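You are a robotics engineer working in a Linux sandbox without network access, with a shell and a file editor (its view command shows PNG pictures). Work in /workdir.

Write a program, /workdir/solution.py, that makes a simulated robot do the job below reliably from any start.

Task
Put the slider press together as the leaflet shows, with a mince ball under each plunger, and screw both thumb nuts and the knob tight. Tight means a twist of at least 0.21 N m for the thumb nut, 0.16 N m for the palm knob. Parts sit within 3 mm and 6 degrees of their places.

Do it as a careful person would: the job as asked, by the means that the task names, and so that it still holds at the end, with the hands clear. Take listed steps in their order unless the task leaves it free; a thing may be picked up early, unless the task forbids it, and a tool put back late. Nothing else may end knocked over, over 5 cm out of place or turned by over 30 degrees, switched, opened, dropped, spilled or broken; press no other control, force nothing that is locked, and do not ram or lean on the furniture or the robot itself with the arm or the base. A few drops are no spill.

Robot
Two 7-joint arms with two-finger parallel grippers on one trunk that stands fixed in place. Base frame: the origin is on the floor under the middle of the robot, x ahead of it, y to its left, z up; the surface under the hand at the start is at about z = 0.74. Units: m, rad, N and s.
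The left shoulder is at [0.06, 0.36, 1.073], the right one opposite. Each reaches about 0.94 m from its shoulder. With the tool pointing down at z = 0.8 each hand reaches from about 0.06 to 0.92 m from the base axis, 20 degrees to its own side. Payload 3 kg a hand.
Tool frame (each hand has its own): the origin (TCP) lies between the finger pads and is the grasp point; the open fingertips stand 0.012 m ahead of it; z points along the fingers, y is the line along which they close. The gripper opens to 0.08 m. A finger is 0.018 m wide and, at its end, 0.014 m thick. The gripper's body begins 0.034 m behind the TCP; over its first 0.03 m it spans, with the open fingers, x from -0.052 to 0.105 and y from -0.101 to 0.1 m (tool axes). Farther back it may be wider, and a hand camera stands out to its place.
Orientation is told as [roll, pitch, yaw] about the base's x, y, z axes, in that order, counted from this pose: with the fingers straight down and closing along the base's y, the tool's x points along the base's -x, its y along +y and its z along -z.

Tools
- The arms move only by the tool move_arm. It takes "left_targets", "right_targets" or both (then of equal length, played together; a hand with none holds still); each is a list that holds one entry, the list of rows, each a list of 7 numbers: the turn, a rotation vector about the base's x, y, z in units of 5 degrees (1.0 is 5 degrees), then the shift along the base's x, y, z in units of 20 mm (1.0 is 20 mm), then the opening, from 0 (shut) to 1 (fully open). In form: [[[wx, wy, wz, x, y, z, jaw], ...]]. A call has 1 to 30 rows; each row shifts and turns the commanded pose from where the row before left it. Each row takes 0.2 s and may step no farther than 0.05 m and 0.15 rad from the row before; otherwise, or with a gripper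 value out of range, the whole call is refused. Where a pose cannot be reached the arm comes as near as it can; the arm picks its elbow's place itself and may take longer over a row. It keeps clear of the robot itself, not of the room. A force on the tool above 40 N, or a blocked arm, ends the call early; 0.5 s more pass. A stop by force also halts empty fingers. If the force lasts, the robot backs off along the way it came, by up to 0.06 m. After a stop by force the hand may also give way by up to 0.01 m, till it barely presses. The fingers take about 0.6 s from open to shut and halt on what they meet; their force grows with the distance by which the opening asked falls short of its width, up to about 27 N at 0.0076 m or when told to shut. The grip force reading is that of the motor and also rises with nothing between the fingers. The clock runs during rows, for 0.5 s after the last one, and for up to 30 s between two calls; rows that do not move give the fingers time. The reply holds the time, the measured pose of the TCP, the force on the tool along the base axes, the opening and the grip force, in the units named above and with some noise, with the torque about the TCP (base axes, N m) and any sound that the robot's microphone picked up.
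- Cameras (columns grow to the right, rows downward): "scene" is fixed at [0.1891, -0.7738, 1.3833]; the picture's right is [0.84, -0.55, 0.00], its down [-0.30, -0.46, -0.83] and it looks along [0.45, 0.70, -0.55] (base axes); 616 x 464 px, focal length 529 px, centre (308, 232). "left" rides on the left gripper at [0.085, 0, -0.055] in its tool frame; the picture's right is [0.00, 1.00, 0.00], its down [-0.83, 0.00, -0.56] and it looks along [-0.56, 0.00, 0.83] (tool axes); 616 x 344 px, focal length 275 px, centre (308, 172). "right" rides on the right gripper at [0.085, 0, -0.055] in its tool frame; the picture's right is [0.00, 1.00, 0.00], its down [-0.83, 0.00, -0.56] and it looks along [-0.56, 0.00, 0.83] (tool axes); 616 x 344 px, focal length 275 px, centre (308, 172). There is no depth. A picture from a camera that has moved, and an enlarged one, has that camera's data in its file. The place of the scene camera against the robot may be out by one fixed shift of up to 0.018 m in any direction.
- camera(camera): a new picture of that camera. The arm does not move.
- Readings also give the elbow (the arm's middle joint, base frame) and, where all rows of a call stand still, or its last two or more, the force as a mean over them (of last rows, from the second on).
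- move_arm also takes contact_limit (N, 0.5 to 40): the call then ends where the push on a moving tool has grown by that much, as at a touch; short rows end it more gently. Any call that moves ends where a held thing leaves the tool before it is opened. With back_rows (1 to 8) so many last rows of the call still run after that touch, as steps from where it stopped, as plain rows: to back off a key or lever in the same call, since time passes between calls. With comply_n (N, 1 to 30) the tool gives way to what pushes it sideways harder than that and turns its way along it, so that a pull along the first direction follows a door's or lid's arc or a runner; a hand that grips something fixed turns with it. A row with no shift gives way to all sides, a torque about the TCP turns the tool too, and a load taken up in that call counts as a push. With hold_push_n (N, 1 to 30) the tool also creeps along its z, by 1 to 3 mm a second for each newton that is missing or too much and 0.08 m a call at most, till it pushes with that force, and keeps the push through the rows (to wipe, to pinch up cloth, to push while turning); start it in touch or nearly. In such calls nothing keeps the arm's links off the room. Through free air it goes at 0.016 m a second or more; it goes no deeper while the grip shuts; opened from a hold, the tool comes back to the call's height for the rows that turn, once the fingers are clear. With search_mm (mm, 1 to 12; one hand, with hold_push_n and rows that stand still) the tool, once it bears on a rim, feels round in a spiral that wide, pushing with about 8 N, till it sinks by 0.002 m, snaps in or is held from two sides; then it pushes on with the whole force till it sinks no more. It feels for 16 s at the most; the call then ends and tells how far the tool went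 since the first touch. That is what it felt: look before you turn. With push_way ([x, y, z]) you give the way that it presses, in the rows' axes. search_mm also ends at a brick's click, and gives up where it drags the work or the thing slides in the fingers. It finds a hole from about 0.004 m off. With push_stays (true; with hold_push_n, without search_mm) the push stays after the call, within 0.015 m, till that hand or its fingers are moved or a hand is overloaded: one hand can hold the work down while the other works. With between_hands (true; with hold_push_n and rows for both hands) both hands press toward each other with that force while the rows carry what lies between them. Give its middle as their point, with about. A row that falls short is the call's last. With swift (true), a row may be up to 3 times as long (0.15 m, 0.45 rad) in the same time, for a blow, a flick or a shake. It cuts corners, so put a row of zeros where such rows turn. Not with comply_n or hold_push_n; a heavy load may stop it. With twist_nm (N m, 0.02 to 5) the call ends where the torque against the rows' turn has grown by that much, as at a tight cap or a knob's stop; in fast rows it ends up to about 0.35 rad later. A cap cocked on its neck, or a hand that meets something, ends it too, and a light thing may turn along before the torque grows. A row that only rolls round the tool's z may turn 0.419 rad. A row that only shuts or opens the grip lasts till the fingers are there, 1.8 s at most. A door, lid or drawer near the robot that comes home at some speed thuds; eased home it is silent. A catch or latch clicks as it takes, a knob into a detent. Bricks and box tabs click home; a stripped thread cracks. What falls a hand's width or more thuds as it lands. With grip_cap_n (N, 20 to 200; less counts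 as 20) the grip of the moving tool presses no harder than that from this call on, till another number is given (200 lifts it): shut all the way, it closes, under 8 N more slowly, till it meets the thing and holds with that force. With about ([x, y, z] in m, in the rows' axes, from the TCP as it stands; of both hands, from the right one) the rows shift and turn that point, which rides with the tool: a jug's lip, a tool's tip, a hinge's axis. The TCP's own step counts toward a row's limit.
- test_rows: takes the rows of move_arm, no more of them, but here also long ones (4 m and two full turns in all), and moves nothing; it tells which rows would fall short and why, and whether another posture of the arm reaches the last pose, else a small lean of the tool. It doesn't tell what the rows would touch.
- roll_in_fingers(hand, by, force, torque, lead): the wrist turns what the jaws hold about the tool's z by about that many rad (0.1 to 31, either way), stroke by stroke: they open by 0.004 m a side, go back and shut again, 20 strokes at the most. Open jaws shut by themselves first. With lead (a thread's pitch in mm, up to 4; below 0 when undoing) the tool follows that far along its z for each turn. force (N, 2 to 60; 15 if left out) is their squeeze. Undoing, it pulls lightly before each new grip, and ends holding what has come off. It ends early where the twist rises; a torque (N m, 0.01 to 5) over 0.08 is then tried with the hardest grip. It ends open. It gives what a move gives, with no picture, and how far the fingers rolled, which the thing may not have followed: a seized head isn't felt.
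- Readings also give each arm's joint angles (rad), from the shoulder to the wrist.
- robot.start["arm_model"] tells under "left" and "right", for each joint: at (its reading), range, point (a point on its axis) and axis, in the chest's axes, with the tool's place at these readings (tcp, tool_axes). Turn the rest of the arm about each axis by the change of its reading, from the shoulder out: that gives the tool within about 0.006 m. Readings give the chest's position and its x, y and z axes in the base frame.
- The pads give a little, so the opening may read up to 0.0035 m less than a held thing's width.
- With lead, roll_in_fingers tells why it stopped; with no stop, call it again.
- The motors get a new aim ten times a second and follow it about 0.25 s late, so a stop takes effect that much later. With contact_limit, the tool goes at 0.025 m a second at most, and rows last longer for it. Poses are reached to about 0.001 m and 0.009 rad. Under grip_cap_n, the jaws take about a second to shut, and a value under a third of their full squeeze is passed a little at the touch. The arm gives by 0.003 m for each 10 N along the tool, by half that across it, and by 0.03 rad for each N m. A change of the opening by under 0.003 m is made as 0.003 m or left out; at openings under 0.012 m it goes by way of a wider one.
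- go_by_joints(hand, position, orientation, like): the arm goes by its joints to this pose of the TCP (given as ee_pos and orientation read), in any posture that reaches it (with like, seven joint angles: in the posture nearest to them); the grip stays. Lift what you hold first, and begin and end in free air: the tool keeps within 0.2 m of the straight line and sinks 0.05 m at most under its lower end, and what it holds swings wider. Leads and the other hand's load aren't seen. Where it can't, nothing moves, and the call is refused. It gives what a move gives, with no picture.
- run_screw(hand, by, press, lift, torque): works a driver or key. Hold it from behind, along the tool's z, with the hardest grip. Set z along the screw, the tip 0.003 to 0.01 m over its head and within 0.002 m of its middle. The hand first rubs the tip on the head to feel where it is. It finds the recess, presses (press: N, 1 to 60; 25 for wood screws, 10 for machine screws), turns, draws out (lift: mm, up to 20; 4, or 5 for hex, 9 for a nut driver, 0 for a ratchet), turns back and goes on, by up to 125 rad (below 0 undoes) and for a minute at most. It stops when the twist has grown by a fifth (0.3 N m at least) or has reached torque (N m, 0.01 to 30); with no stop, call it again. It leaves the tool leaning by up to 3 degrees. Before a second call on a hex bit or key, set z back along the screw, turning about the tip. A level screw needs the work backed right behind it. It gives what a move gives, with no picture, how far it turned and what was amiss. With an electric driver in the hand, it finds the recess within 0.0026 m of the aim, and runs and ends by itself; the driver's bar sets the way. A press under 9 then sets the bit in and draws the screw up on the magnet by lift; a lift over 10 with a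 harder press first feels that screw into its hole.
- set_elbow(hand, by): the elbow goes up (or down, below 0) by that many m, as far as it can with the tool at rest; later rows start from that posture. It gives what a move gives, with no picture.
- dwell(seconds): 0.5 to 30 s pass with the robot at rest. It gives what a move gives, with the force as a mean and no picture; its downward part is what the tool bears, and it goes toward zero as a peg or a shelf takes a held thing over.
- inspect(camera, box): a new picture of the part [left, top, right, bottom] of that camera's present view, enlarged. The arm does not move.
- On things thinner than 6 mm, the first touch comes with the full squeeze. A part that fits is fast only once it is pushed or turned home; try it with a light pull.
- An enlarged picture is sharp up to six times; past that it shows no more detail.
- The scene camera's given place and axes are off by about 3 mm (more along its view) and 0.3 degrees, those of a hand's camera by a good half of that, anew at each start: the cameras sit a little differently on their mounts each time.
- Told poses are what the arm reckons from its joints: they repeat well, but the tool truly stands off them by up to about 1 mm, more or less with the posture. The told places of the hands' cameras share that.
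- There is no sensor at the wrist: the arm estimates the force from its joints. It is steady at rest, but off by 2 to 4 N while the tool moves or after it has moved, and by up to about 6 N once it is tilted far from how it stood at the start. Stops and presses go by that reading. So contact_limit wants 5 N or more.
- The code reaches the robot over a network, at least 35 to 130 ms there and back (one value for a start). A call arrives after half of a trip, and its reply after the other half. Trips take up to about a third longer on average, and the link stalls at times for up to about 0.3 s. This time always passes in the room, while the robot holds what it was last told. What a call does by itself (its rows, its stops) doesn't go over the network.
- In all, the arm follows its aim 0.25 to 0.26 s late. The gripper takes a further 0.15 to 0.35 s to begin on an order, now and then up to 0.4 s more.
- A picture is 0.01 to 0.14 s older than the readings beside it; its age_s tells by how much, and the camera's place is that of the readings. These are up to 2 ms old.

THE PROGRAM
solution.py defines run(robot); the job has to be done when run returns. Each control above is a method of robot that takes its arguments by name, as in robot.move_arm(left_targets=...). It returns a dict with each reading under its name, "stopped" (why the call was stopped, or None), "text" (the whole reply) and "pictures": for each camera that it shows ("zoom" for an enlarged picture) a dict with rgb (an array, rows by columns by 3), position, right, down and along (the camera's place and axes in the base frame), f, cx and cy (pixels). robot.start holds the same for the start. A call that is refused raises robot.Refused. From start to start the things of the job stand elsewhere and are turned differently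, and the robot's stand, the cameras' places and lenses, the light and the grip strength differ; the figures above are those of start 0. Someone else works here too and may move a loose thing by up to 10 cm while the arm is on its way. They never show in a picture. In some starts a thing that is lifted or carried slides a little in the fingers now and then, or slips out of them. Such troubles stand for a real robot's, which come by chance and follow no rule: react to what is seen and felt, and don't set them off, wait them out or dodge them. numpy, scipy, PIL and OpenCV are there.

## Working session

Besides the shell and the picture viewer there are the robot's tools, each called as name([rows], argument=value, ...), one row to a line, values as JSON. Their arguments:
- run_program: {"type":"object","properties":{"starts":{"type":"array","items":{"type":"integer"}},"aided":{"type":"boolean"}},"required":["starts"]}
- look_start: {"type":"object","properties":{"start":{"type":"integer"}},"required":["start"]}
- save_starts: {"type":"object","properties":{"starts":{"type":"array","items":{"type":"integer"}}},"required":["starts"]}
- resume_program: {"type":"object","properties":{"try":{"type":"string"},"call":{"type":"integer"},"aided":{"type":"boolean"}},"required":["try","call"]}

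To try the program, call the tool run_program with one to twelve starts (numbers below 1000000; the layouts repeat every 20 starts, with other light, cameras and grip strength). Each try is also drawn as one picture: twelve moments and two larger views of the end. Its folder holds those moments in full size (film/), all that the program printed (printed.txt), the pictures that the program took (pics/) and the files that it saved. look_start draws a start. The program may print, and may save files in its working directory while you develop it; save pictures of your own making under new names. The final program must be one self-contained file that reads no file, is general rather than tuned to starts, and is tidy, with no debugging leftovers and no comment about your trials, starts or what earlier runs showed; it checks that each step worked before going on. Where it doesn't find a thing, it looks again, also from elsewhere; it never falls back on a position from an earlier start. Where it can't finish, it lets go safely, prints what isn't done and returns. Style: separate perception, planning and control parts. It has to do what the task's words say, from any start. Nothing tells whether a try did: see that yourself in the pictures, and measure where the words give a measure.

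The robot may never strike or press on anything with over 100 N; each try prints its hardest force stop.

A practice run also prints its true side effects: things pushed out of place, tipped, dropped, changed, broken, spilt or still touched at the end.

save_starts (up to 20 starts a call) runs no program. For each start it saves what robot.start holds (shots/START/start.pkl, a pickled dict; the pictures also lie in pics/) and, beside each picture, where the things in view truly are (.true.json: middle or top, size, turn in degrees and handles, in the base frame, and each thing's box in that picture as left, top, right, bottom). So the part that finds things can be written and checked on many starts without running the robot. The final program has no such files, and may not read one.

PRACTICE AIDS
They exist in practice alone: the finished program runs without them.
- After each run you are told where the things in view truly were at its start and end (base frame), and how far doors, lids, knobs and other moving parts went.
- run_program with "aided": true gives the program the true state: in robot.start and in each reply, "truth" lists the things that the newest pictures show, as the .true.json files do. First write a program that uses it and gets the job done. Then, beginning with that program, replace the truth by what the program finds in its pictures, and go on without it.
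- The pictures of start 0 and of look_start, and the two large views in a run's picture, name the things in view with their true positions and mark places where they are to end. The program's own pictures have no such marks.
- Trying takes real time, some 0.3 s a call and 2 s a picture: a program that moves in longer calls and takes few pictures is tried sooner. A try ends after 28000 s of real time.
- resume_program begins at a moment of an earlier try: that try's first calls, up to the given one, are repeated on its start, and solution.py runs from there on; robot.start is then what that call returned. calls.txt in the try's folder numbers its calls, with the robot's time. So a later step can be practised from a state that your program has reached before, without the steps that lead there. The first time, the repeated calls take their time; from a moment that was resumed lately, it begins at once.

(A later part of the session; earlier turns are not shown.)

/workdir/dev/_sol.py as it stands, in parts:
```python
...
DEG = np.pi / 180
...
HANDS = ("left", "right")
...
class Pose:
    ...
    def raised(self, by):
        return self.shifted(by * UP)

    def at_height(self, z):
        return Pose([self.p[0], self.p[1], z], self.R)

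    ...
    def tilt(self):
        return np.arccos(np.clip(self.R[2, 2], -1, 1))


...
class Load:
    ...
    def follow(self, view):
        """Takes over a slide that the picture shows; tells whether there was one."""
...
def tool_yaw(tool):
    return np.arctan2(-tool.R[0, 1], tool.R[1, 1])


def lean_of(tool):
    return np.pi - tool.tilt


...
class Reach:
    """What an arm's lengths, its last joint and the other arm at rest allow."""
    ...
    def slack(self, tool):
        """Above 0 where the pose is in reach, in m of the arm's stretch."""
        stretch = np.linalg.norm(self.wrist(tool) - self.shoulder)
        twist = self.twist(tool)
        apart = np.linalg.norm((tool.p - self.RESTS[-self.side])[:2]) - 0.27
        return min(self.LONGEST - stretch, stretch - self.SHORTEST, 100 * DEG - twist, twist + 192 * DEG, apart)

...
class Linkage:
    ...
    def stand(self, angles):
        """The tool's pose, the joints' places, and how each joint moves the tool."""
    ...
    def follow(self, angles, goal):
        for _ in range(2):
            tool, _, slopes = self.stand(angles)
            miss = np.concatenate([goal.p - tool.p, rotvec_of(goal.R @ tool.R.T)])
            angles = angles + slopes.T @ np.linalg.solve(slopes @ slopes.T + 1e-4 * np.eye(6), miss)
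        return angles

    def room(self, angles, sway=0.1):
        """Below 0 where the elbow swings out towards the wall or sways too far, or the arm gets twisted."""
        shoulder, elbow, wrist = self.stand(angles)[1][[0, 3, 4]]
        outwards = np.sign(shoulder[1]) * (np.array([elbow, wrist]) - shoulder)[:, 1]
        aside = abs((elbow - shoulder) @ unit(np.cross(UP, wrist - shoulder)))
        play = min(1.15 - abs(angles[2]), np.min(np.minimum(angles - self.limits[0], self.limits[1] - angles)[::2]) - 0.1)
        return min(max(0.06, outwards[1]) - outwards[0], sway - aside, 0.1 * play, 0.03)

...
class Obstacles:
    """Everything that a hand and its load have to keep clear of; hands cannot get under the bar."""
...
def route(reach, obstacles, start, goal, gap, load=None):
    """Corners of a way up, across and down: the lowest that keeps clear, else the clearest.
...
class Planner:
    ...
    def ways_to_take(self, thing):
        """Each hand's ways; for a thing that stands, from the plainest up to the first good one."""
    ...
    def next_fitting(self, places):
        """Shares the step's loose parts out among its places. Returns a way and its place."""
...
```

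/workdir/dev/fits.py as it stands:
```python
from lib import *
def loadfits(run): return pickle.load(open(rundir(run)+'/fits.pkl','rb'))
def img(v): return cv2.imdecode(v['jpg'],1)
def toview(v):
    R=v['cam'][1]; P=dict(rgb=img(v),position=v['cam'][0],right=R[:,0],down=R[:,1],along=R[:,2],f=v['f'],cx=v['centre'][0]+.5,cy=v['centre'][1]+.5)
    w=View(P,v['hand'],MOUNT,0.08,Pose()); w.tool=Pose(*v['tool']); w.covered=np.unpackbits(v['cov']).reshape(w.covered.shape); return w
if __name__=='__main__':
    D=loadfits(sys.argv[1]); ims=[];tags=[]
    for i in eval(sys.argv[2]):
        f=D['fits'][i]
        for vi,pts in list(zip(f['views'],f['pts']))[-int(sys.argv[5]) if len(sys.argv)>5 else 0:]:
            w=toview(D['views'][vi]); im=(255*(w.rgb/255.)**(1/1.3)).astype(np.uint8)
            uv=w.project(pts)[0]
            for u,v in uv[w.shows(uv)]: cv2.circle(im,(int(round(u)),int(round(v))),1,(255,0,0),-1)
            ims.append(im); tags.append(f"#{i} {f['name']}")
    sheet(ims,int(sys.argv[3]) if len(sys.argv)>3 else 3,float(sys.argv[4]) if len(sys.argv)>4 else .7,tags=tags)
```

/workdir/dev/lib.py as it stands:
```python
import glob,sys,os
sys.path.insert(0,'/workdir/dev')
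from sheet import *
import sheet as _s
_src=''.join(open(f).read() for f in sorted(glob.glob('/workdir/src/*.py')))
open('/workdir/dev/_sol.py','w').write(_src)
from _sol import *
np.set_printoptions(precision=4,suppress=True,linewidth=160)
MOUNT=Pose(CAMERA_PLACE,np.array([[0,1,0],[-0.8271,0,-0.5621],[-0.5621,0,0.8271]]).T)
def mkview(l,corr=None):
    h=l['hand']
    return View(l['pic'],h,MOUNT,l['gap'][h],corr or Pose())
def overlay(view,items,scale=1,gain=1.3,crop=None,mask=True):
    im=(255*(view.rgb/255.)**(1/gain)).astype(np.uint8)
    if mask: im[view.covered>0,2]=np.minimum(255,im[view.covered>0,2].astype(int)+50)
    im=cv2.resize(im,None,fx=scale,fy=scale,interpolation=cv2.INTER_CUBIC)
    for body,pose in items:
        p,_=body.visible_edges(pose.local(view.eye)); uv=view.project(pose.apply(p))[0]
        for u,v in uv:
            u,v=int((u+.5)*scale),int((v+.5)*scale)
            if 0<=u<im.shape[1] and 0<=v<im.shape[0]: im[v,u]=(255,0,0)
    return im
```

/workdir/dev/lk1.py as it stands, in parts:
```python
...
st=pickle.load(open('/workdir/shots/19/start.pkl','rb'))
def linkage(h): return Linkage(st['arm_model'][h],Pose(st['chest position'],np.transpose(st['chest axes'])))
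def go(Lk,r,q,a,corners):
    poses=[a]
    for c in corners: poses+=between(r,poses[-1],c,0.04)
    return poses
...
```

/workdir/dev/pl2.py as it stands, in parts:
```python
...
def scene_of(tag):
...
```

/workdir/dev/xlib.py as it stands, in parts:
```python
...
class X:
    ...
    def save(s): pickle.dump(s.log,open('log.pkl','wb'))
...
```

```bash
cd /workdir; echo == 54; grep -B22 -A100 -m1 "ASTRAY" runs/032_start54/trace.txt | grep -v "go_b" | cut -c1-170
```

```text
== 54
[276 347] TAKE plunger left [327.4 351.3 740. ] yaw-158 lean15 tilt0
[278 353]     SWING 3 q [ 0.1 -0.6 -0.1  2.6 -0.1  1.2 -0. ] room0.024
[284 363]     fit#63 part plunger sup0.75 n456 d [-0.7 -0.5 -0.4] rot [0. 0. 0.]
[286 366]     move l [329.6 352.7  35.9] F [-1.6 -0.9  1.8] Tz0.17 gap32.2 gf0 
[286 366]     feel short-0.1 drift [  0.1  -0.1 -25.4]
[287 366]     fit#64 part plunger sup0.73 n858 d [-0.2 -0.2  0.3] rot [0. 0. 0.]
[289 367]     lineup 2 [ 1.  -0.4  0.3] [ 0.2  0.1 -0.1] yaw-158
[290 369]     move l [328.9 352.7  36. ] F [-1.6 -0.9  1.4] Tz0.16 gap17.0 gf34 
[291 369]     fit#65 held plunger sup0.67 n307 d [-0.   0.3 -0. ] rot [-0.2 -0.  -0. ]
[291 369]     fit#66 held plunger sup0.67 n308 d [0. 0. 0.] rot [-0.  0.  0.]
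[292 370]     move l [330.  352.1  56.4] F [ 0.5 -1.4  0.1] Tz0.07 gap17.0 gf34 
[292 370] INSERT plunger 0.0
[297 377]     fit#67 mark  sup0.79 n840 d [-0.8 -3.3  0.4] rot [0. 0. 0.]
[298 377]     fit#68 held plunger sup0.71 n310 d [-0.  -0.1 -0. ] rot [ 0. -0.  0.]
[300 380]     lineup 2 [ 0.2 -0.4  6. ] [-0.1  0.1 -0.2] yaw-51
[301 381]     move l [ 459.8 -124.   108.3] F [-0.2 -1.  -0.1] Tz-0.09 gap17.0 gf34 
[301 381]     feel short0.5 drift [  0.5   0.  -21. ]
[302 382]     move l [ 459.7 -124.   108.3] F [-0.2 -1.   0.1] Tz-0.10 gap25.1 gf0 
[304 383]     fit#69 part plunger sup0.27 n282 d [ 2.3  0.1 -1. ] rot [ 0.1  0.1 -0. ]
[304 383]     ASTRAY plunger 
[304 383] MISHAP the plunger does not sit in its place
[305 384]     SWING 2 q [ 0.9  0.4 -0.1  2.1  0.1  0.4 -0.1] room0.027
[326 405]     SWING 2 q [ 0.3  0.4 -0.4  1.5  0.1  1.4 -0.6] room0.030
[329 411] SURVEY base [ 458.1 -123.8  739.9] -88.6 missing {'plunger': 1} [] guesses [('plunger', [460, -122, 810]), ('plunger', [436, -186, 880]), ('plunger', [466, -62,
[329 411] STUDY plunger [ 460. -122.  810.]
[338 428]     best sup0.46 n1184 tilt7
[338 428]     best sup0.53 n1160 tilt17
[338 428]     STUDIED (array([ 452.8, -121.2,  835.9]), 17, '')
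[338 428] TAKE plunger left [ 457.6 -125.   816.4] yaw-48 lean17 tilt17
[341 463]     fit#70 part plunger sup0.38 n327 d [ 2.9 -0.2 -1. ] rot [0. 0. 0.]
[341 463] MISHAP the plunger is not where it was
[361 484] SURVEY base [ 458.2 -124.1  739.9] -88.5 missing {'plunger': 1} [] guesses [('plunger', [460, -130, 810]), ('plunger', [464, -70, 880]), ('plunger', [444, -188,
[361 484] STUDY plunger [ 460. -130.  810.]
[370 497]     best sup0.45 n1228 tilt4
[370 497]     best sup0.44 n1234 tilt6
[370 497]     STUDIED (array([ 457.2, -124.2,  834. ]), 6, '')
[370 497] TAKE plunger right [ 459.1 -123.2  813.6] yaw30 lean6 tilt6
[373 531]     fit#71 part plunger sup0.39 n354 d [ 1.6 -0.4 -1. ] rot [0. 0. 0.]
[373 531] MISHAP the plunger is not where it was
[393 553] SURVEY base [ 458.2 -124.1  739.9] -88.6 missing {'plunger': 1} [] guesses [('plunger', [462, -124, 810]), ('plunger', [478, -182, 766]), ('plunger', [426, -76,
[393 553] STUDY plunger [ 462. -124.  810.]
[400 567]     SWING 2 q [ 0.5  0.8  0.5  1.3 -0.4  1.5  0. ] room0.030
[405 575]     best sup0.42 n892 tilt177
[405 575]     best sup0.54 n1226 tilt17
[405 575]     STUDIED (array([ 454. , -121.6,  833.5]), 17, '')
[405 575] TAKE plunger left [ 458.3 -125.8  813.9] yaw-49 lean17 tilt17
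[408 610]     fit#72 part plunger sup0.44 n287 d [ 2.9 -0.7 -0.4] rot [0. 0. 0.]
[410 613]     move l [ 450.  -114.8  106.2] F [1.4 0.  0.6] Tz-0.04 gap32.2 gf0 
[410 613]     feel short-0.3 drift [  0.5   0.6 -31.3]
[411 613]     fit#73 part plunger sup0.43 n446 d [-2.2  0.   1. ] rot [0. 0. 0.]
[413 615]     lineup 2 [-0.5  0.8  1.3] [ 0.3 -0.  -0.2] yaw-49
[414 616]     move l [ 451.6 -116.9  107.2] F [ 0.2 -0.2 -0.4] Tz-0.08 gap17.0 gf34 
[415 616]     fit#74 held plunger sup0.23 n255 d [ 1.4 -0.7  1.7] rot [-0. -0. -0.]
[415 616]     fit#75 held plunger sup0.23 n254 d [-0.  -0.2 -0. ] rot [ 0.2 -0.   0. ]
[416 618]     move l [ 450.6 -116.7  128.7] F [ 0.1  0.7 -1.3] Tz-0.03 gap17.0 gf34 
[416 618] PUTDOWN plunger (array([ 350., -110.]), 0)
[419 621]     fit#76 held plunger sup0.48 n248 d [-0.8 -0.  -0.9] rot [-0. -0.  0.]
[419 621]     fit#77 held plunger sup0.66 n251 d [-1.7  0.  -0.1] rot [-0.2 -2.2  0. ]
[419 621]     SLID [-0.6 -0.8 37.1] tilt2.4
[420 621]     fit#78 held plunger sup0.65 n250 d [-0. -0. -0.] rot [-0. -0.  0.]
[422 624]     move l [ 353.3 -107.3   38.2] F [-0.1  0.6  3.7] Tz-0.04 gap17.0 gf34 
[422 624]     feel short1.8 drift [  0.3  -0.  -15.7]
[423 626]     move l [ 353.5 -107.5   37.3] F [0.3 0.  1.7] Tz-0.06 gap24.8 gf0 
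[425 627]     fit#79 part plunger sup0.70 n439 d [-0.6 -0.4 -0.2] rot [0. 0. 0.]
[425 627] TAKE plunger left [541.6 131.3 740. ] yaw-22 lean0 tilt0
[428 634]     fit#80 part plunger sup0.66 n441 d [-0.3 -0.6 -0.7] rot [0. 0. 0.]
[430 637]     move l [543.3 132.3  34.6] F [0.9 0.  0.4] Tz-0.09 gap31.9 gf0 
[430 637]     feel short-0.6 drift [ -0.3  -0.  -29.6]
[431 637]     fit#81 part plunger sup0.69 n790 d [-0.2 -0.1  0.3] rot [0. 0. 0.]
[432 638]     move l [543.2 132.3  34.6] F [ 0.9 -0.1  0.6] Tz-0.09 gap18.0 gf34 
[433 638]     fit#82 held plunger sup0.68 n235 d [-0.  -0.1 -0. ] rot [-0.2 -0.   0. ]
[433 638]     fit#83 held plunger sup0.68 n236 d [0. 0. 0.] rot [-0. -0.  0.]
[434 640]     move l [543.3 133.   56.6] F [2.3 1.1 0.1] Tz-0.07 gap18.0 gf34 
[434 640] INSERT plunger 0.0
[439 644]     fit#84 mark  sup0.86 n736 d [-0.9 -2.5  0.7] rot [0. 0. 0.]
[440 644]     fit#85 held plunger sup0.70 n236 d [-0.  -0.1 -0. ] rot [ 0. -0. -0.]
[442 647]     lineup 2 [0.2 0.3 8.5] [-0.  -0.1 -0. ] yaw-51
[443 648]     move l [ 459.3 -123.5  105.3] F [-0.9  1.   1.8] Tz0.00 gap18.0 gf34 
[443 648]     feel short0.0 drift [  0.1  -0.  -24. ]
[444 650]     move l [ 459.2 -123.4  105.2] F [-0.9  1.   0.4] Tz-0.02 gap26.0 gf0 
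[446 651]     fit#86 part plunger sup0.31 n268 d [ 3.6 -0.1 -0.4] rot [ 0.1 -1.   0. ]
[446 651]     ASTRAY plunger 
[446 651] MISHAP the plunger does not sit in its place
[447 652]     SWING 2 q [ 0.8  0.5  0.   1.9 -0.   0.8  0. ] room0.030
[469 676] SURVEY base [ 458.  -123.9  739.3] -88.6 missing {'plunger': 1} [] guesses [('plunger', [460, -122, 810]), ('plunger', [434, -184, 880]), ('plunger', [466, -62,
[469 676] STUDY plunger [ 460. -122.  810.]
[478 690]     best sup0.45 n1049 tilt124
[478 690]     best sup0.54 n1353 tilt9
[478 690]     STUDIED (array([ 456.8, -121. ,  837.2]), 9, '')
[478 690] TAKE plunger left [ 457.7 -124.2  817. ] yaw-47 lean9 tilt9
[482 730]     fit#87 part plunger sup0.47 n388 d [ 1.4 -2.8 -0.7] rot [0. 0. 0.]
[484 734]     move l [ 455.2 -118.2  111.3] F [-0.7  1.1  0.9] Tz0.04 gap32.5 gf0 
[484 734]     feel short-0.2 drift [  0.2  -0.2 -28.8]
[485 734]     fit#88 part plunger sup0.46 n706 d [ 0.1 -0.4 -0.1] rot [0. 0. 0.]
[486 736]     move l [ 455.1 -118.1  111.3] F [-0.8  1.3  0.8] Tz0.05 gap17.0 gf34 
[487 736]     fit#89 held plunger sup0.46 n236 d [0.3 1.1 0.4] rot [-0.3  0.  -0. ]
[487 736]     fit#90 held plunger sup0.46 n236 d [0.  0.1 0. ] rot [-0.2  0.  -0. ]
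[488 737]     move l [ 455.  -117.8  131.8] F [-0.3  0.4 -0.4] Tz0.01 gap17.0 gf34 
[488 737] PUTDOWN plunger (array([350., -30.]), 0)
[491 740]     fit#91 held plunger sup0.35 n232 d [-0.3  0.  -0.3] rot [-0.2  0.   0. ]
[493 742]     move l [351.6 -29.   45.2] F [-0.1  0.  -0.4] Tz0.05 gap17.0 gf34 stopped in row 4 (left hand): TOUCH
[493 742]     feel short12.1 drift [ 0.4 -0.1 -4.5]
[493 742] MISHAP something is in the way of the plunger
[494 744]     move l [351.6 -28.7  65.6] F [-0.7  0.5 -1.8] Tz0.00 gap17.0 gf34 
[494 744] PUTDOWN plunger None
[497 746]     fit#92 held plunger sup0.33 n234 d [-0.2 -0.3 -0.2] rot [-0.3  0.  -0. ]
[497 746]     fit#93 held plunger sup0.33 n235 d [-0.1 -0.3 -0.2] rot [-0.3  0.1 -0. ]
[497 746]     SLID [ 0.2 -0.1 33.7] tilt0.4
[498 746]     fit#94 held plunger sup0.34 n232 d [-0. -0. -0.] rot [-0.1  0.   0. ]
[500 749]     move l [352.3 -28.4  44.9] F [-1.   0.8  0.5] Tz0.05 gap17.0 gf34 stopped in row 4 (left hand): TOUCH
[500 749]     feel short11.8 drift [-0.4  0.1 -4. ]
[500 749] MISHAP something is in the way of the plunger
```

```bash
cd /workdir/dev; python3 fits.py 32:54 "[69,86,88,89,91,92]" 3 0.8 1 2>&1 | tail -3; cp /workdir/v/a.png /workdir/v/b.png; python3 fits.py 32:57 "[42,45,49,56]" 4 0.6 1 2>&1 | tail -3
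```

```text
(no output)
```

View /workdir/v/b.png

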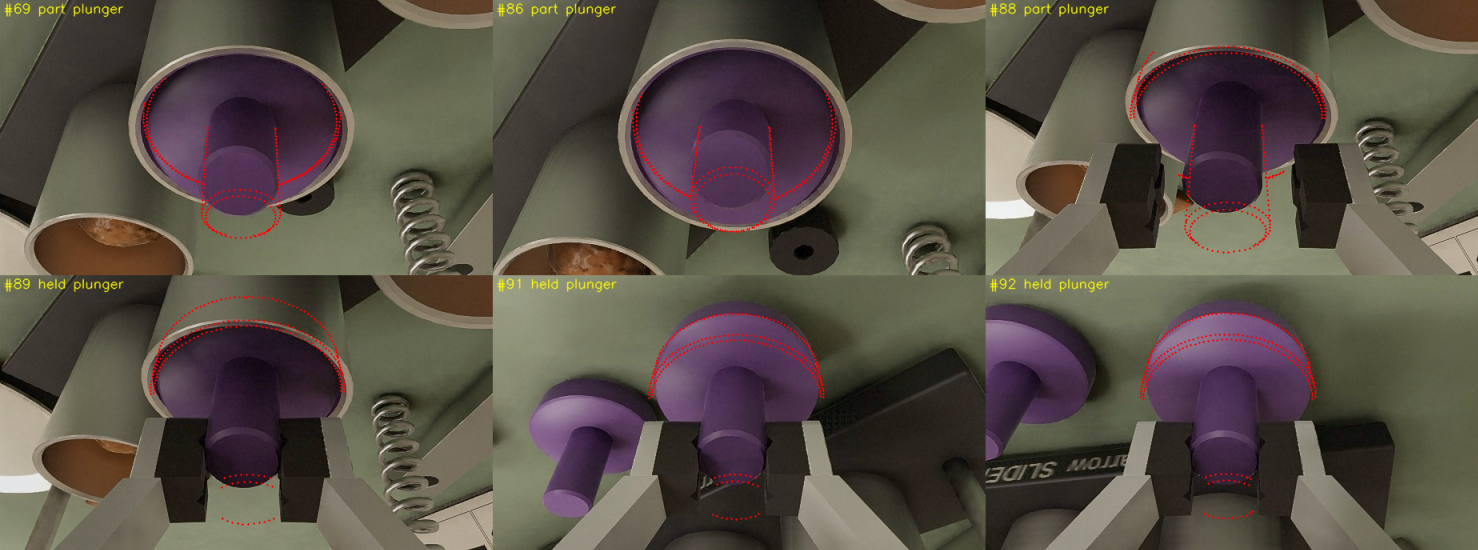

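View /workdir/v/a.png

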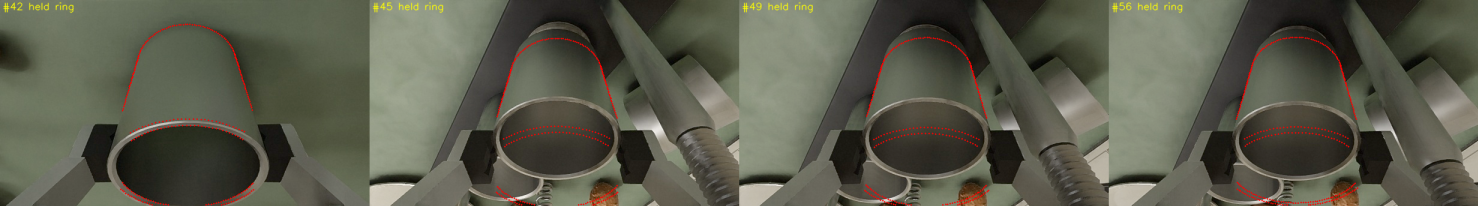

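```bash
cd /workdir; python3 - <<'E'
import glob,re,collections,numpy as np
sh=collections.defaultdict(list); sup=collections.defaultdict(list); 
for f in sorted(glob.glob('runs/0[23]*/trace.txt')):
    L=open(f).read().split('\n'); cur=None; first=False; balls=[]; pl=[]
    for l in L:
        m=re.search(r'INSERT (\w+)',l)
        if m: cur=m[1]; seq=[]; sh[cur].append((f[5:16],seq))
        if 'TAKE' in l: cur=None; first=True
        m=re.search(r'(feel|twist) short([-\d.]+)',l)
        if m and cur: seq.append(m[1][0]+m[2])
        if 'did not come up' in l and cur: seq.append('STUCK')
        m=re.search(r'held (\w+) sup([\d.]+)',l)
        if m and first: sup[m[1]].append(float(m[2])); first=False
        m=re.search(r'(SEATED|ASTRAY) (ball|plunger) true-\[(.*?)\] tilt(\d+)',l)
        if m:
            v=np.array(m[3].split(),float)
            (balls if m[2]=='ball' else pl).append('%.1f'%np.hypot(*v[:2])+('' if m[2]=='ball' else '/'+m[4]))
    if balls and f>'runs/021': print(f[5:16],balls,pl)
for k in ('knob','nut'): print(k,' | '.join(' '.join(s) for r,s in sh[k] if r>'024'))
for k,v in sup.items(): print(k,len(v),np.percentile(v,[0,5,25,50,90]).round(2))
E
```

```text
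024_start1/ ['2.3', '3.0', '1.3'] ['2.1/0', '1.6/0', '0.6/0']
024_start2/ ['2.9', '1.1', '0.4'] ['3.5/0', '1.2/0', '3.1/0']
024_start3/ ['1.7', '1.1'] []
024_start7/ ['0.3', '0.3', '0.7'] ['0.6/0', '1.5/0', '1.4/0']
026_start0/ ['1.0', '0.3', '2.1'] ['1.2/0', '1.0/0', '0.4/0']
026_start12 ['1.5', '1.0', '2.1'] ['2.4/0', '2.2/0']
026_start13 ['0.8', '1.2', '0.9'] ['1.7/0', '2.2/0', '2.6/0']
026_start6/ ['2.2', '1.3', '1.2'] ['2.2/0', '1.1/0', '2.1/0']
031_start11 ['3.8', '3.6', '2.9'] ['2.8/0', '3.4/0', '1.9/0']
031_start14 ['4.8', '1.1'] []
031_start19 ['0.3', '3.6', '1.2'] ['2.5/0', '0.6/0', '0.6/0']
031_start8/ ['1.0', '0.9', '0.6'] ['1.6/0', '0.4/0']
knob f1.4 | f2.1 | f5.0 t2.4 | f3.2 t2.3 | f2.9 t3.1 STUCK | f2.6 t2.9 STUCK |  | f2.2 | f2.6 t3.1 STUCK | f1.9 | f2.5 | f2.8 t2.7 STUCK | f6.3 t3.4 STUCK | f4.5 t2.0 | f2.4
nut f8.3 t0.3 | f9.6 t1.2 | f6.2 t-1.4 | f8.7 t0.3 | f0.1 | f7.5 t0.5 | f0.1 | f1.3 | f9.1 t1.1 | f-0.4 | f-0.2 | f0.6 |  | f8.2 t1.0 |  | f0.0 | f0.2 | f-0.1 | f6.3 t-0.1 | f-0.6 | f0.1 | f6.0 t-1.0 | f0.1 | f0.4 | f8.0 t0.1 | f-0.2 | f6.6 t0.8 | f-0.2 | f-0.6 | f7.6 t-0.4
disc 101 [0.45 0.55 0.67 0.72 0.8 ]
bar 44 [0.48 0.54 0.67 0.76 0.85]
ring 104 [0.55 0.6  0.66 0.71 0.77]
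ball 89 [0.45 0.51 0.57 0.64 0.76]
plunger 91 [0.23 0.5  0.58 0.62 0.68]
spring 56 [0.45 0.48 0.57 0.64 0.74]
bush 76 [0.61 0.73 0.77 0.81 0.87]
nut 59 [0.38 0.58 0.68 0.73 0.8 ]
knob 40 [0.45 0.64 0.73 0.76 0.9 ]
```

```bash
cd /workdir; python3 - <<'E'
from PIL import Image
import glob
im=Image.open('start0/pics/000_scene.png'); print(im.size)
im.resize((im.width*2,im.height*2),Image.LANCZOS).save('v/a.png')
E
ls v | head -30; grep -h "" runs/032_start54/printed.txt | head -3; cat shots/0/pics/*left*.true.json | head -c 900
```

```text
(616, 464)
a.png
b.png
sc0.png
sc1.png
sc2.png
sc3.png
sc4.png
Looking again: the plunger does not sit in its place.
Looking again: the plunger is not where it was.
Looking again: the plunger is not where it was.
{"time_s": 0.0, "things": [{"name": "press base", "centre": [0.583, -0.089, 0.817], "size": [0.32, 0.1, 0.155], "yaw": -89.0, "tilt": 0, "foot_top_z": [0.74, 0.895], "box": [0, 90, 169, 207]}, {"name": "lifter disc", "centre": [0.37, -0.113, 0.746], "size": [0.053, 0.053, 0.012], "yaw": -137.0, "tilt": 0, "foot_top_z": [0.74, 0.752]}, {"name": "mould ring", "centre": [0.701, -0.091, 0.773], "size": [0.06, 0.06, 0.066], "yaw": 113.0, "tilt": 0, "foot_top_z": [0.74, 0.806], "box": [20, 183, 100, 244]}, {"name": "mince ball", "centre": [0.393, -0.319, 0.76], "size": [0.041, 0.041, 0.041], "yaw": -161.0, "tilt": 0, "foot_top_z": [0.74, 0.781]}, {"name": "plunger", "centre": [0.638, 0.255, 0.761], "size": [0.052, 0.052, 0.041], "yaw": -70.0, "tilt": 0, "foot_top_z": [0.74, 0.781], "box": [282, 147, 319, 185]}, {"name": "lifter disc", "centre": [0.408, 0.423, 0.746], "size": [0.053, 0.053, 0.0
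```

View /workdir/v/a.png

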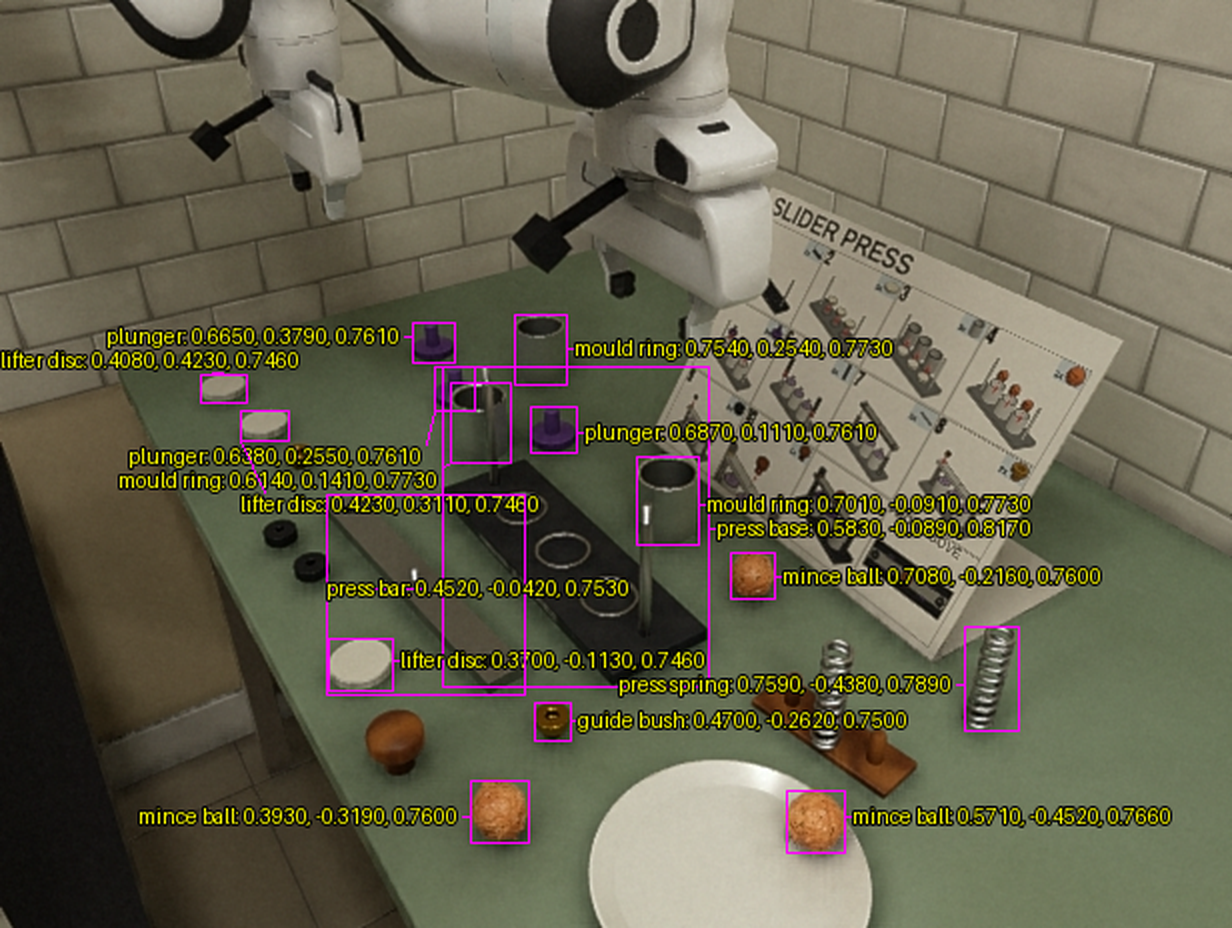

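```bash
cd /workdir/dev; cat > t.py <<'E'
from lk1 import *
sc,steps=scene_of('32:50'); R=[Reach(h) for h in HANDS]; P=Planner(sc,R)
w,pl=P.next_fitting(steps[0]); r=w.reach; Lk=linkage(r.hand)
print(w.grasp.p,tool_yaw(w.grasp)/DEG,r.slack(w.grasp),r.slack(w.grasp.raised(.06)),[(round(tool_yaw(x.grasp)/DEG),round(lean_of(x.grasp)/DEG),x.reach.hand,round(x.merit,4)) for x in P.ways_to_take(w.thing)])
q=np.array(st[r.hand+'_joint angles']); t=Lk.stand(q)[0]
for p in go(Lk,r,q,t,[r.rest]): q=Lk.follow(q,p)
cs=route(r,Obstacles(sc),r.rest,w.grasp.at_height(w.grasp.p[2]+.05),w.opening)
for p in go(Lk,r,q,r.rest,cs+[w.grasp]):
    q=Lk.follow(q,p); print(p.p,round(tool_yaw(p)/DEG),round(lean_of(p)/DEG),q,round(r.slack(p),3),round(Lk.room(q),3))
print(Lk.stand(np.array([2.4,-0.1,-2.1,3.,-0.4,0.4,0.2]))[1], Lk.stand(q)[1])
E
python3 t.py 2>&1 | tail -40 | cut -c1-200
```

```text
[0.28 0.27 0.76] -22.5 0.018666392927398412 0.002022159667970036 [(158, 15, 'left', np.float64(0.002)), (-22, 15, 'left', np.float64(0.0086))]
[0.42 0.38 1.1 ] 0 0 [ 0.   -0.61 -0.05  2.58 -0.03  1.18 -0.03] 0.157 0.03
[0.42 0.38 1.1 ] 0 0 [ 0.   -0.61 -0.05  2.58 -0.03  1.18 -0.03] 0.157 0.03
[0.4  0.37 1.07] -3 2 [ 0.02 -0.62 -0.04  2.66 -0.03  1.13 -0.04] 0.131 0.03
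[0.39 0.36 1.04] -5 3 [ 0.04 -0.62 -0.03  2.75 -0.02  1.08 -0.06] 0.105 0.03
[0.37 0.34 1.  ] -7 5 [ 0.07 -0.61 -0.01  2.82 -0.02  1.02 -0.07] 0.08 0.03
[0.36 0.33 0.97] -10 7 [ 0.09 -0.58  0.    2.89 -0.01  0.95 -0.07] 0.058 0.03
[0.34 0.32 0.94] -12 8 [ 0.12 -0.54  0.02  2.95  0.    0.87 -0.08] 0.039 0.03
[0.33 0.31 0.91] -15 10 [ 0.16 -0.46  0.04  3.    0.01  0.78 -0.08] 0.023 0.03
[0.31 0.3  0.87] -18 12 [ 0.19 -0.36  0.07  3.03  0.02  0.68 -0.07] 0.011 0.03
[0.29 0.29 0.84] -20 13 [ 0.23 -0.24  0.1   3.05  0.03  0.56 -0.06] 0.004 0.03
[0.28 0.27 0.81] -22 15 [ 0.25 -0.08  0.14  3.05  0.02  0.43 -0.03] 0.004 0.03
[0.28 0.27 0.81] -22 15 [ 0.25 -0.08  0.14  3.05  0.02  0.43 -0.03] 0.004 0.03
[0.28 0.27 0.78] -22 15 [ 0.23  0.05  0.13  3.03 -0.05  0.32  0.02] 0.01 0.03
[0.28 0.27 0.76] -22 15 [ 0.25  0.19  0.08  3.   -0.15  0.21  0.09] 0.019 0.03
[[0.06 0.36 1.07]
 [0.06 0.36 1.07]
 [0.08 0.38 1.39]
 [0.16 0.36 1.38]
 [0.26 0.29 1.01]
 [0.26 0.29 1.01]
 [0.3  0.25 0.88]] [[0.06 0.36 1.07]
 [0.06 0.36 1.07]
 [0.12 0.35 1.38]
 [0.19 0.32 1.37]
 [0.25 0.29 0.98]
 [0.25 0.29 0.98]
 [0.3  0.26 0.85]]
```

```bash
cd /workdir; for s in 44 45 55 59; do echo == $s; grep -h " roll \|INSERT nut\|INSERT knob" -A1 runs/032_start$s/trace.txt | grep -v "^--\|fit#" | cut -c1-210 | sed 's/F \[[^]]*\] //; s/  */ /g'; done | head -70
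```

```text
== 44
[725 936] INSERT nut -0.135
[736 1012] roll r [624.7 -2.9 157.9] Tz0.11 gap48.2 gf0 fingers rolled: 17.977 strokes: 7
[737 1076] roll r [624.5 -3.2 155.2] Tz0.08 gap48.8 gf0 fingers rolled: 15.708 strokes: 6
[738 1149] roll r [624.4 -3. 153.6] Tz0.01 gap47.5 gf0 the twist at the wrist rose to the torque asked for fingers rolled: 12.933 strokes: 7
[751 1162] INSERT nut 0.135
[763 1245] roll r [ 647.7 -272.4 158.2] Tz-0.26 gap47.9 gf0 fingers rolled: 17.977 strokes: 7
[764 1310] roll r [ 647.8 -272.2 154. ] Tz0.02 gap47.9 gf0 fingers rolled: 15.708 strokes: 6
[765 1373] roll r [ 647.3 -272.3 152.7] Tz0.04 gap47.5 gf0 the twist at the wrist rose to the torque asked for fingers rolled: 10.071 strokes: 6
[776 1385] INSERT knob 0
[896 1595] INSERT knob 0
[906 1668] roll r [ 636. -138.1 165.6] Tz-0.14 gap64.4 gf0 fingers rolled: 17.977 strokes: 7
[907 1733] roll r [ 636.3 -138. 162.2] Tz-0.05 gap64.4 gf0 fingers rolled: 15.708 strokes: 6
[908 1779] roll r [ 636. -138.1 161.4] Tz-0.03 gap64.0 gf0 the twist at the wrist rose to the torque asked for fingers rolled: 4.538 strokes: 5
== 45
[552 693] INSERT nut -0.135
[569 775] roll l [604.2 82.1 157.1] Tz0.03 gap48.5 gf0 fingers rolled: 19.548 strokes: 7
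[570 840] roll l [603.9 82.3 154.4] Tz0.08 gap48.5 gf0 fingers rolled: 15.708 strokes: 6
[571 867] roll l [604. 82.6 153.9] Tz0.06 gap48.5 gf0 the twist at the wrist rose to the torque asked for fingers rolled: 2.618 strokes: 3
[590 893] INSERT nut 0.135
[606 972] roll r [ 604.1 -187.7 161.4] Tz0.01 gap47.9 gf0 fingers rolled: 17.453 strokes: 7
[607 1036] roll r [ 604.2 -187.8 158.7] Tz-0.09 gap47.5 gf0 fingers rolled: 15.708 strokes: 6
[608 1106] roll r [ 603.9 -189.4 157.5] Tz-0.06 gap47.5 gf0 the twist at the wrist rose to the torque asked for fingers rolled: 12.339 strokes: 7
[619 1118] INSERT knob 0
[630 1196] roll r [603.5 -52.3 167.8] Tz0.05 gap64.4 gf0 fingers rolled: 17.977 strokes: 7
[631 1262] roll r [603.6 -52.4 167.5] Tz-0.06 gap64.4 gf0 fingers rolled: 15.708 strokes: 6
[632 1308] roll r [603.8 -52.7 167.2] Tz-0.13 gap64.0 gf0 the twist at the wrist rose to the torque asked for fingers rolled: 4.084 strokes: 5
== 55
[548 661] INSERT nut -0.135
[557 740] roll r [566. 128.4 158.6] Tz0.10 gap48.6 gf0 fingers rolled: 17.802 strokes: 7
[558 805] roll r [565.6 128.9 156.2] Tz0.00 gap48.6 gf0 fingers rolled: 15.708 strokes: 6
[559 856] roll r [565.5 128.4 156.1] Tz0.13 gap48.6 gf0 the twist at the wrist rose to the torque asked for fingers rolled: 6.789 strokes: 5
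[571 869] INSERT nut 0.135
[582 950] roll r [ 574.2 -141.1 160.1] Tz0.05 gap47.9 gf0 fingers rolled: 17.453 strokes: 7
[583 1017] roll r [ 574. -140.8 157.2] Tz0.06 gap47.6 gf0 fingers rolled: 15.708 strokes: 6
[584 1057] roll r [ 574.3 -141.1 156.1] Tz0.00 gap47.3 gf0 the twist at the wrist rose to the torque asked for fingers rolled: 5.585 strokes: 4
[598 1074] INSERT knob 0
[656 1233] roll l [570.6 -6.5 167.3] Tz0.27 gap64.6 gf0 fingers rolled: 19.548 strokes: 7
[657 1300] roll l [570.7 -5.9 164.4] Tz0.00 gap64.6 gf0 fingers rolled: 15.708 strokes: 6
[658 1336] roll l [570.5 -6.2 165.2] Tz0.15 gap65.3 gf0 the twist at the wrist rose to the torque asked for fingers rolled: 1.518 strokes: 4
== 59
[539 651] INSERT nut -0.135
[554 730] roll r [ 537.8 -142. 160.4] Tz-0.06 gap48.5 gf0 fingers rolled: 17.453 strokes: 7
[555 795] roll r [ 537.8 -141.8 157.8] Tz0.05 gap48.5 gf0 fingers rolled: 15.708 strokes: 6
[556 868] roll r [ 538.8 -141.7 156.7] Tz0.07 gap48.3 gf0 the twist at the wrist rose to the torque asked for fingers rolled: 10.681 strokes: 7
[570 886] INSERT nut 0.135
[588 973] roll l [547.8 128.1 157.5] Tz0.18 gap48.1 gf0 fingers rolled: 19.722 strokes: 7
[589 1038] roll l [547.7 128.1 154.8] Tz0.07 gap47.7 gf0 fingers rolled: 15.708 strokes: 6
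[590 1102] roll l [547.7 128.6 154.9] Tz0.14 gap47.7 gf0 the twist at the wrist rose to the torque asked for fingers rolled: 9.966 strokes: 6
[627 1149] INSERT knob 0
[639 1229] roll r [542.5 -7. 169.3] Tz-0.03 gap64.4 gf0 fingers rolled: 17.977 strokes: 7
[640 1296] roll r [542.9 -7.3 167.1] Tz0.03 gap64.4 gf0 fingers rolled: 15.708 strokes: 6
[641 1343] roll r [542.6 -7.2 166.4] Tz0.07 gap64.2 gf0 the twist at the wrist rose to the torque asked for fingers rolled: 4.084 strokes: 5
```

```bash
cd /workdir; sed -n 512,519p runs/032_start58/calls.txt; cp solution.py dev/sol_032.py; cat > solution.py <<'E'
import numpy as np
def run(robot):
    def show(t, r): print(t, np.round(r['left_joint angles'],2), np.round(r['left_elbow'],3), np.round(r['left_ee_pos'],4), np.round(r['left_orientation'],2), r.get('stopped'), [l for l in r['text'].split('\n') if l.startswith(('fingers','strokes','left joints'))])
    show('start', robot.start)
    for k in range(9):
        r = robot.roll_in_fingers(hand='left', by=5.2, force=15, torque=0.42, lead=1.25); show('roll', r)
        if r.get('stopped'): break
    show('elbow', robot.set_elbow(hand='left', by=0.3))
    show('roll', robot.roll_in_fingers(hand='left', by=5.2, force=15, torque=0.42, lead=1.25))
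    show('elbow', robot.set_elbow(hand='left', by=0.3))
E
```

```text
512 631.8 s move_arm
513 633.4 s move_arm
514 635.1 s move_arm
515 699.1 s roll_in_fingers
516 760.8 s roll_in_fingers
517 802.8 s roll_in_fingers
518 804.0 s move_arm
519 805.2 s move_arm
```

resume_program(try="032_start58", call=514, aided=true)

```text
start 58: the program ran to its end; ended at 839 s after 11 calls; force stops 0; side effects: none; picture: runs/033_start58/film.png
truly, at the start (base frame, m): press base middle [0.612, -0.063, 0.817], turned 93.0 degrees; lifter disc middle [0.35, -0.099, 0.746], turned 53.0 degrees; mould ring middle [0.28, 0.126, 0.773], turned -100.0 degrees; mince ball middle [0.499, -0.148, 0.76], turned -126.0 degrees; plunger middle [0.384, 0.141, 0.761], turned -142.0 degrees; lifter disc middle [0.662, 0.153, 0.746], turned 69.0 degrees; mould ring middle [0.402, 0.254, 0.773], turned 77.0 degrees; mince ball middle [0.474, -0.363, 0.765], turned -69.0 degrees; plunger middle [0.528, 0.212, 0.761], turned 172.0 degrees; lifter disc middle [0.332, 0.353, 0.746], turned -6.0 degrees; mould ring middle [0.756, 0.299, 0.773], turned -130.0 degrees; mince ball middle [0.452, -0.541, 0.76], turned -133.0 degrees; plunger middle [0.531, 0.365, 0.761], turned -73.0 degrees; press bar middle [0.426, -0.083, 0.753], turned -89.0 degrees; press spring middle [0.482, -0.217, 0.789], turned -152.0 degrees; guide bush middle [0.486, 0.045, 0.75], turned -24.0 degrees
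truly, at the end (base frame, m): press base middle [0.612, -0.062, 0.817], turned 93.0 degrees; mould ring middle [0.615, -0.142, 0.791], turned -106.0 degrees; mince ball middle [0.614, -0.061, 0.79], turned -143.0 degrees; plunger middle [0.612, -0.062, 0.831], turned -139.0 degrees; lifter disc middle [0.608, 0.018, 0.764], turned -4.0 degrees; mould ring middle [0.608, 0.018, 0.791], turned 34.0 degrees; plunger middle [0.608, 0.018, 0.831], turned 130.0 degrees; mould ring middle [0.611, -0.062, 0.791], turned -158.0 degrees; plunger middle [0.615, -0.142, 0.831], turned -123.0 degrees; press bar middle [0.612, -0.062, 0.869], turned -87.0 degrees; press spring middle [0.605, 0.074, 0.807], turned -136.0 degrees; guide bush middle [0.605, 0.073, 0.868], turned -15.0 degrees; press spring middle [0.618, -0.198, 0.807], turned 6.0 degrees; guide bush middle [0.619, -0.197, 0.869], turned 169.0 degrees; thumb nut middle [0.605, 0.072, 0.887], turned -16.0 degrees; thumb nut middle [0.345, -0.239, 0.748], turned -92.0 degrees
start [ 0.3   0.42  0.2   1.96 -0.12  0.78  0.08] [0.25  0.284 1.328] [0.6052 0.0713 0.9028] [ 0.01  0.   -0.49] stopped in row 4 (left hand): the force on the tool changed by as much as was asked; the commanded pose now lies on the row's line, as far along as the tool got ["left joints allow a turn about the tool's z of: [4.189, -2.618]"]
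roll [-0.02  0.48  0.54  1.95 -0.35  0.81 -1.84] [0.269 0.321 1.321] [0.6042 0.0715 0.9018] [-0.01  0.   -2.55] None ['fingers rolled: 5.201', 'strokes: 3']
roll [ 0.16  0.44  0.35  1.95 -0.24  0.79 -0.83] [0.259 0.299 1.325] [0.6043 0.0719 0.9007] [ 0.    0.02 -1.47] None ['fingers rolled: 5.201', 'strokes: 4']
roll [-0.16  0.54  0.7   1.94 -0.49  0.84 -2.73] [0.282 0.341 1.312] [0.6049 0.0715 0.8997] [-0.02 -0.    2.75] None ['fingers rolled: 5.201', 'strokes: 3']
roll [ 0.02  0.48  0.51  1.95 -0.36  0.81 -1.72] [0.268 0.316 1.321] [0.6036 0.0715 0.8993] [-0.02  0.03 -2.46] None ['fingers rolled: 5.201', 'strokes: 3']
roll [ 0.18  0.44  0.33  1.96 -0.24  0.78 -0.73] [0.258 0.297 1.325] [0.6041 0.0725 0.8983] [ 0.01  0.03 -1.38] None ['fingers rolled: 5.201', 'strokes: 4']
roll [-0.13  0.53  0.67  1.94 -0.49  0.84 -2.63] [0.281 0.337 1.313] [0.6041 0.0715 0.8977] [-0.04  0.    2.84] None ['fingers rolled: 5.201', 'strokes: 3']
roll [ 0.04  0.48  0.48  1.95 -0.36  0.81 -1.64] [0.269 0.313 1.32 ] [0.6041 0.0725 0.8968] [-0.02  0.04 -2.37] None ['fingers rolled: 5.201', 'strokes: 3']
roll [-0.22  0.59  0.78  1.92 -0.58  0.9  -3.28] [0.291 0.353 1.303] [0.6038 0.0726 0.8964] [-0.02 -0.04  2.13] the twist at the wrist rose to the torque asked for ['fingers rolled: 1.117', 'strokes: 3']
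elbow [ 0.05  0.48  0.47  1.93 -0.35  0.83 -3.43] [0.269 0.311 1.319] [0.6036 0.0722 0.8962] [-0.02 -0.04  2.13] None []
roll [ 0.48  0.43  0.02  1.94 -0.05  0.79 -0.52] [0.244 0.263 1.325] [0.6042 0.0716 0.8965] [ 0.01  0.04 -1.06] the twist at the wrist rose to the torque asked for ['fingers rolled: 0.017', 'strokes: 2']
elbow [ 0.48  0.43  0.02  1.94 -0.05  0.79 -0.52] [0.244 0.263 1.325] [0.6042 0.0716 0.8964] [ 0.01  0.04 -1.06] None []
```

```bash
cd /workdir; grep -A4 -B8 "SHORT" runs/032_start44/trace.txt | grep -v "fit#" | cut -c1-230 | head -32; grep -c "" src/*.py | tr '\n' ' '; grep -n "def fit_body" -A62 src/40_edges.py
```

```text
[464 614]     feel short-0.7 drift [ -0.2   0.3 -18.6]
[467 616]     lineup 2 [-1.4 -0.7 -4.1] [-0.  -0.1  0. ] yaw-3
[468 617]     move r [ 875.  -406.6   95.1] F [ 0.6 -0.4  3.5] Tz-0.07 gap23.8 gf27 
[470 619]     move r [ 873.2 -407.3  110.8] F [-0.2 -1.7  2. ] Tz-0.07 gap23.8 gf28 
[470 619] INSERT spring 0.135
[472 623]     SHORT right [-2.5 -1.5 -4.8] q [ 0.1  0.1  0.1  2.2 -0.1  0.6  0.1] right joints allow a turn about the tool's z of: [1.92, -3.665]
[472 623] MISHAP the right arm did not get where it was sent
[473 624]     move r [ 641.  -238.8  289.2] F [ 1.8 -1.7 -0.4] Tz0.11 gap23.8 gf28 
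[473 624] PUTDOWN spring None
--
[613 794] MISHAP the place for the guide bush is not where it was
[614 795]     move l [603.  -25.8 226.6] F [ 0.9  0.  -1. ] Tz-0.18 gap26.7 gf28 
[614 795] PUTDOWN bush None
[619 801]     move l [528.4 -24.8  26.3] F [ 1.  -1.  -0.5] Tz-0.05 gap26.7 gf28 
[619 801]     feel short-0.3 drift [  0.3  -0.1 -18.1]
[620 802]     move l [528.4 -24.7  26.3] F [ 0.9 -1.   0. ] Tz-0.06 gap34.7 gf0 
[627 813]     SHORT right [4.6 0.7 1.9] q [ 0.   0.   0.4  1.9 -0.   1.3  0. ] left joints allow a turn about the tool's z of: [4.014, -1.571] | right joints allow a turn about the tool's z of: [1.92, -3.665]
[642 826] SURVEY base [ 636.8 -137.8  739.6] -84.8 missing {} [] guesses []
[647 834]     hole [-0.3  1. ]
[647 834] TAKE bush right [ 395.8 -264.6  740. ] yaw15 lean0 tilt0
src/10_head.py:107 src/20_shapes.py:222 src/30_parts.py:128 src/40_edges.py:239 src/50_survey.py:133 src/55_finding.py:158 src/58_measuring.py:142 src/59_strays.py:99 src/60_planning.py:294 src/62_choosing.py:349 src/70_control.py:219 src/75_looking.py:63 src/80_handling.py:308 src/90_job.py:92 190:def fit_body(views, body, pose, twists=SLIDE, spreads=None, reach=4 * MM):
191-    """Moves the body by the given twists till its edges lie on the pictures' edges.
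192-
193-    The first two twists are searched over the whole reach first.
194-    """
195-    twists = np.asarray(twists, float)
196-    spreads = np.full(len(twists), 0.05) if spreads is None else np.asarray(spreads, float)
197-    past, support = np.zeros(len(twists)), 0.0
198-    for stage, (span, widths) in enumerate([(1.5 * reach, None),
199-                                            (max(reach / 2, 2 * MM), [0.8 * MM, 0.5 * MM, 0.3 * MM]),
200-                                            (1.2 * MM, [0.3 * MM, 0.2 * MM, 0.12 * MM])]):
201-        hits = [EdgeHits(view, body, pose, span) for view in views]
202-        slopes = np.vstack([np.zeros((0, 6))] + [h.twist_slopes(pose.p) for h in hits]) @ twists.T
203-        if len(slopes) < 15:
204-            return Fit(pose, 0.0, len(slopes))
205-        if stage == 0:
206-            step = np.concatenate([best_shift(hits, slopes[:, :2], reach), np.zeros(len(twists) - 2)])
207-        else:
208-            step, support = solve_edges(hits, slopes, spreads, past, widths)
209-        past += step
210-        pose = pose.twisted(step @ twists)
211-    return Fit(pose, support, len(slopes))
212-
213-
214-def calibrate(views, body, pose):
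215-    """Finds how the camera sits on its mount, from views of one upright body from several sides.
216-
217-    Returns the camera's correction and the body's fit.
218-    """
219-    twists = np.eye(6)[[0, 1, 2, 5]]
220-    spreads = np.array([0.05, 0.05, 1 * MM, 0.3] + [2 * MM] * 3 + [0.2 * DEG] * 3)
221-    poses = [fit_body([view], body, pose, SLIDE_AND_YAW, reach=8 * MM).pose for view in views]
222-    past, correction, support = np.zeros(10), Pose(), 0.0
223-    for widths in (None, [0.5 * MM, 0.3 * MM], [0.3 * MM, 0.15 * MM]):
224-        hits = [EdgeHits(view, body, pose if widths else own, 2 * MM) for view, own in zip(views, poses)]
225-        if widths is None:
226-            for h, own in zip(hits, poses):
227-                moved = own.apply(pose.local(h.points)) - h.points
228-                h.offsets = h.offsets * 0 + np.sum(h.slopes * moved, 1)[:, None]
229-        slopes = np.vstack([np.hstack([h.twist_slopes(pose.p) @ twists.T,
230-                                       -h.twist_slopes(h.view.eye) @ np.kron(np.eye(2), h.view.camera.R)])
231-                            for h in hits])
232-        step, support = solve_edges(hits, slopes, spreads, past, widths or [5 * MM, 1 * MM])
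233-        past += step
234-        pose = pose.twisted(step[:4] @ twists)
235-        correction = correction @ Pose(step[4:7], turn(step[7:]))
236-        for view in views:
237-            view.camera = view.told @ correction
238-    return correction, Fit(pose, support, len(slopes))
239-
```

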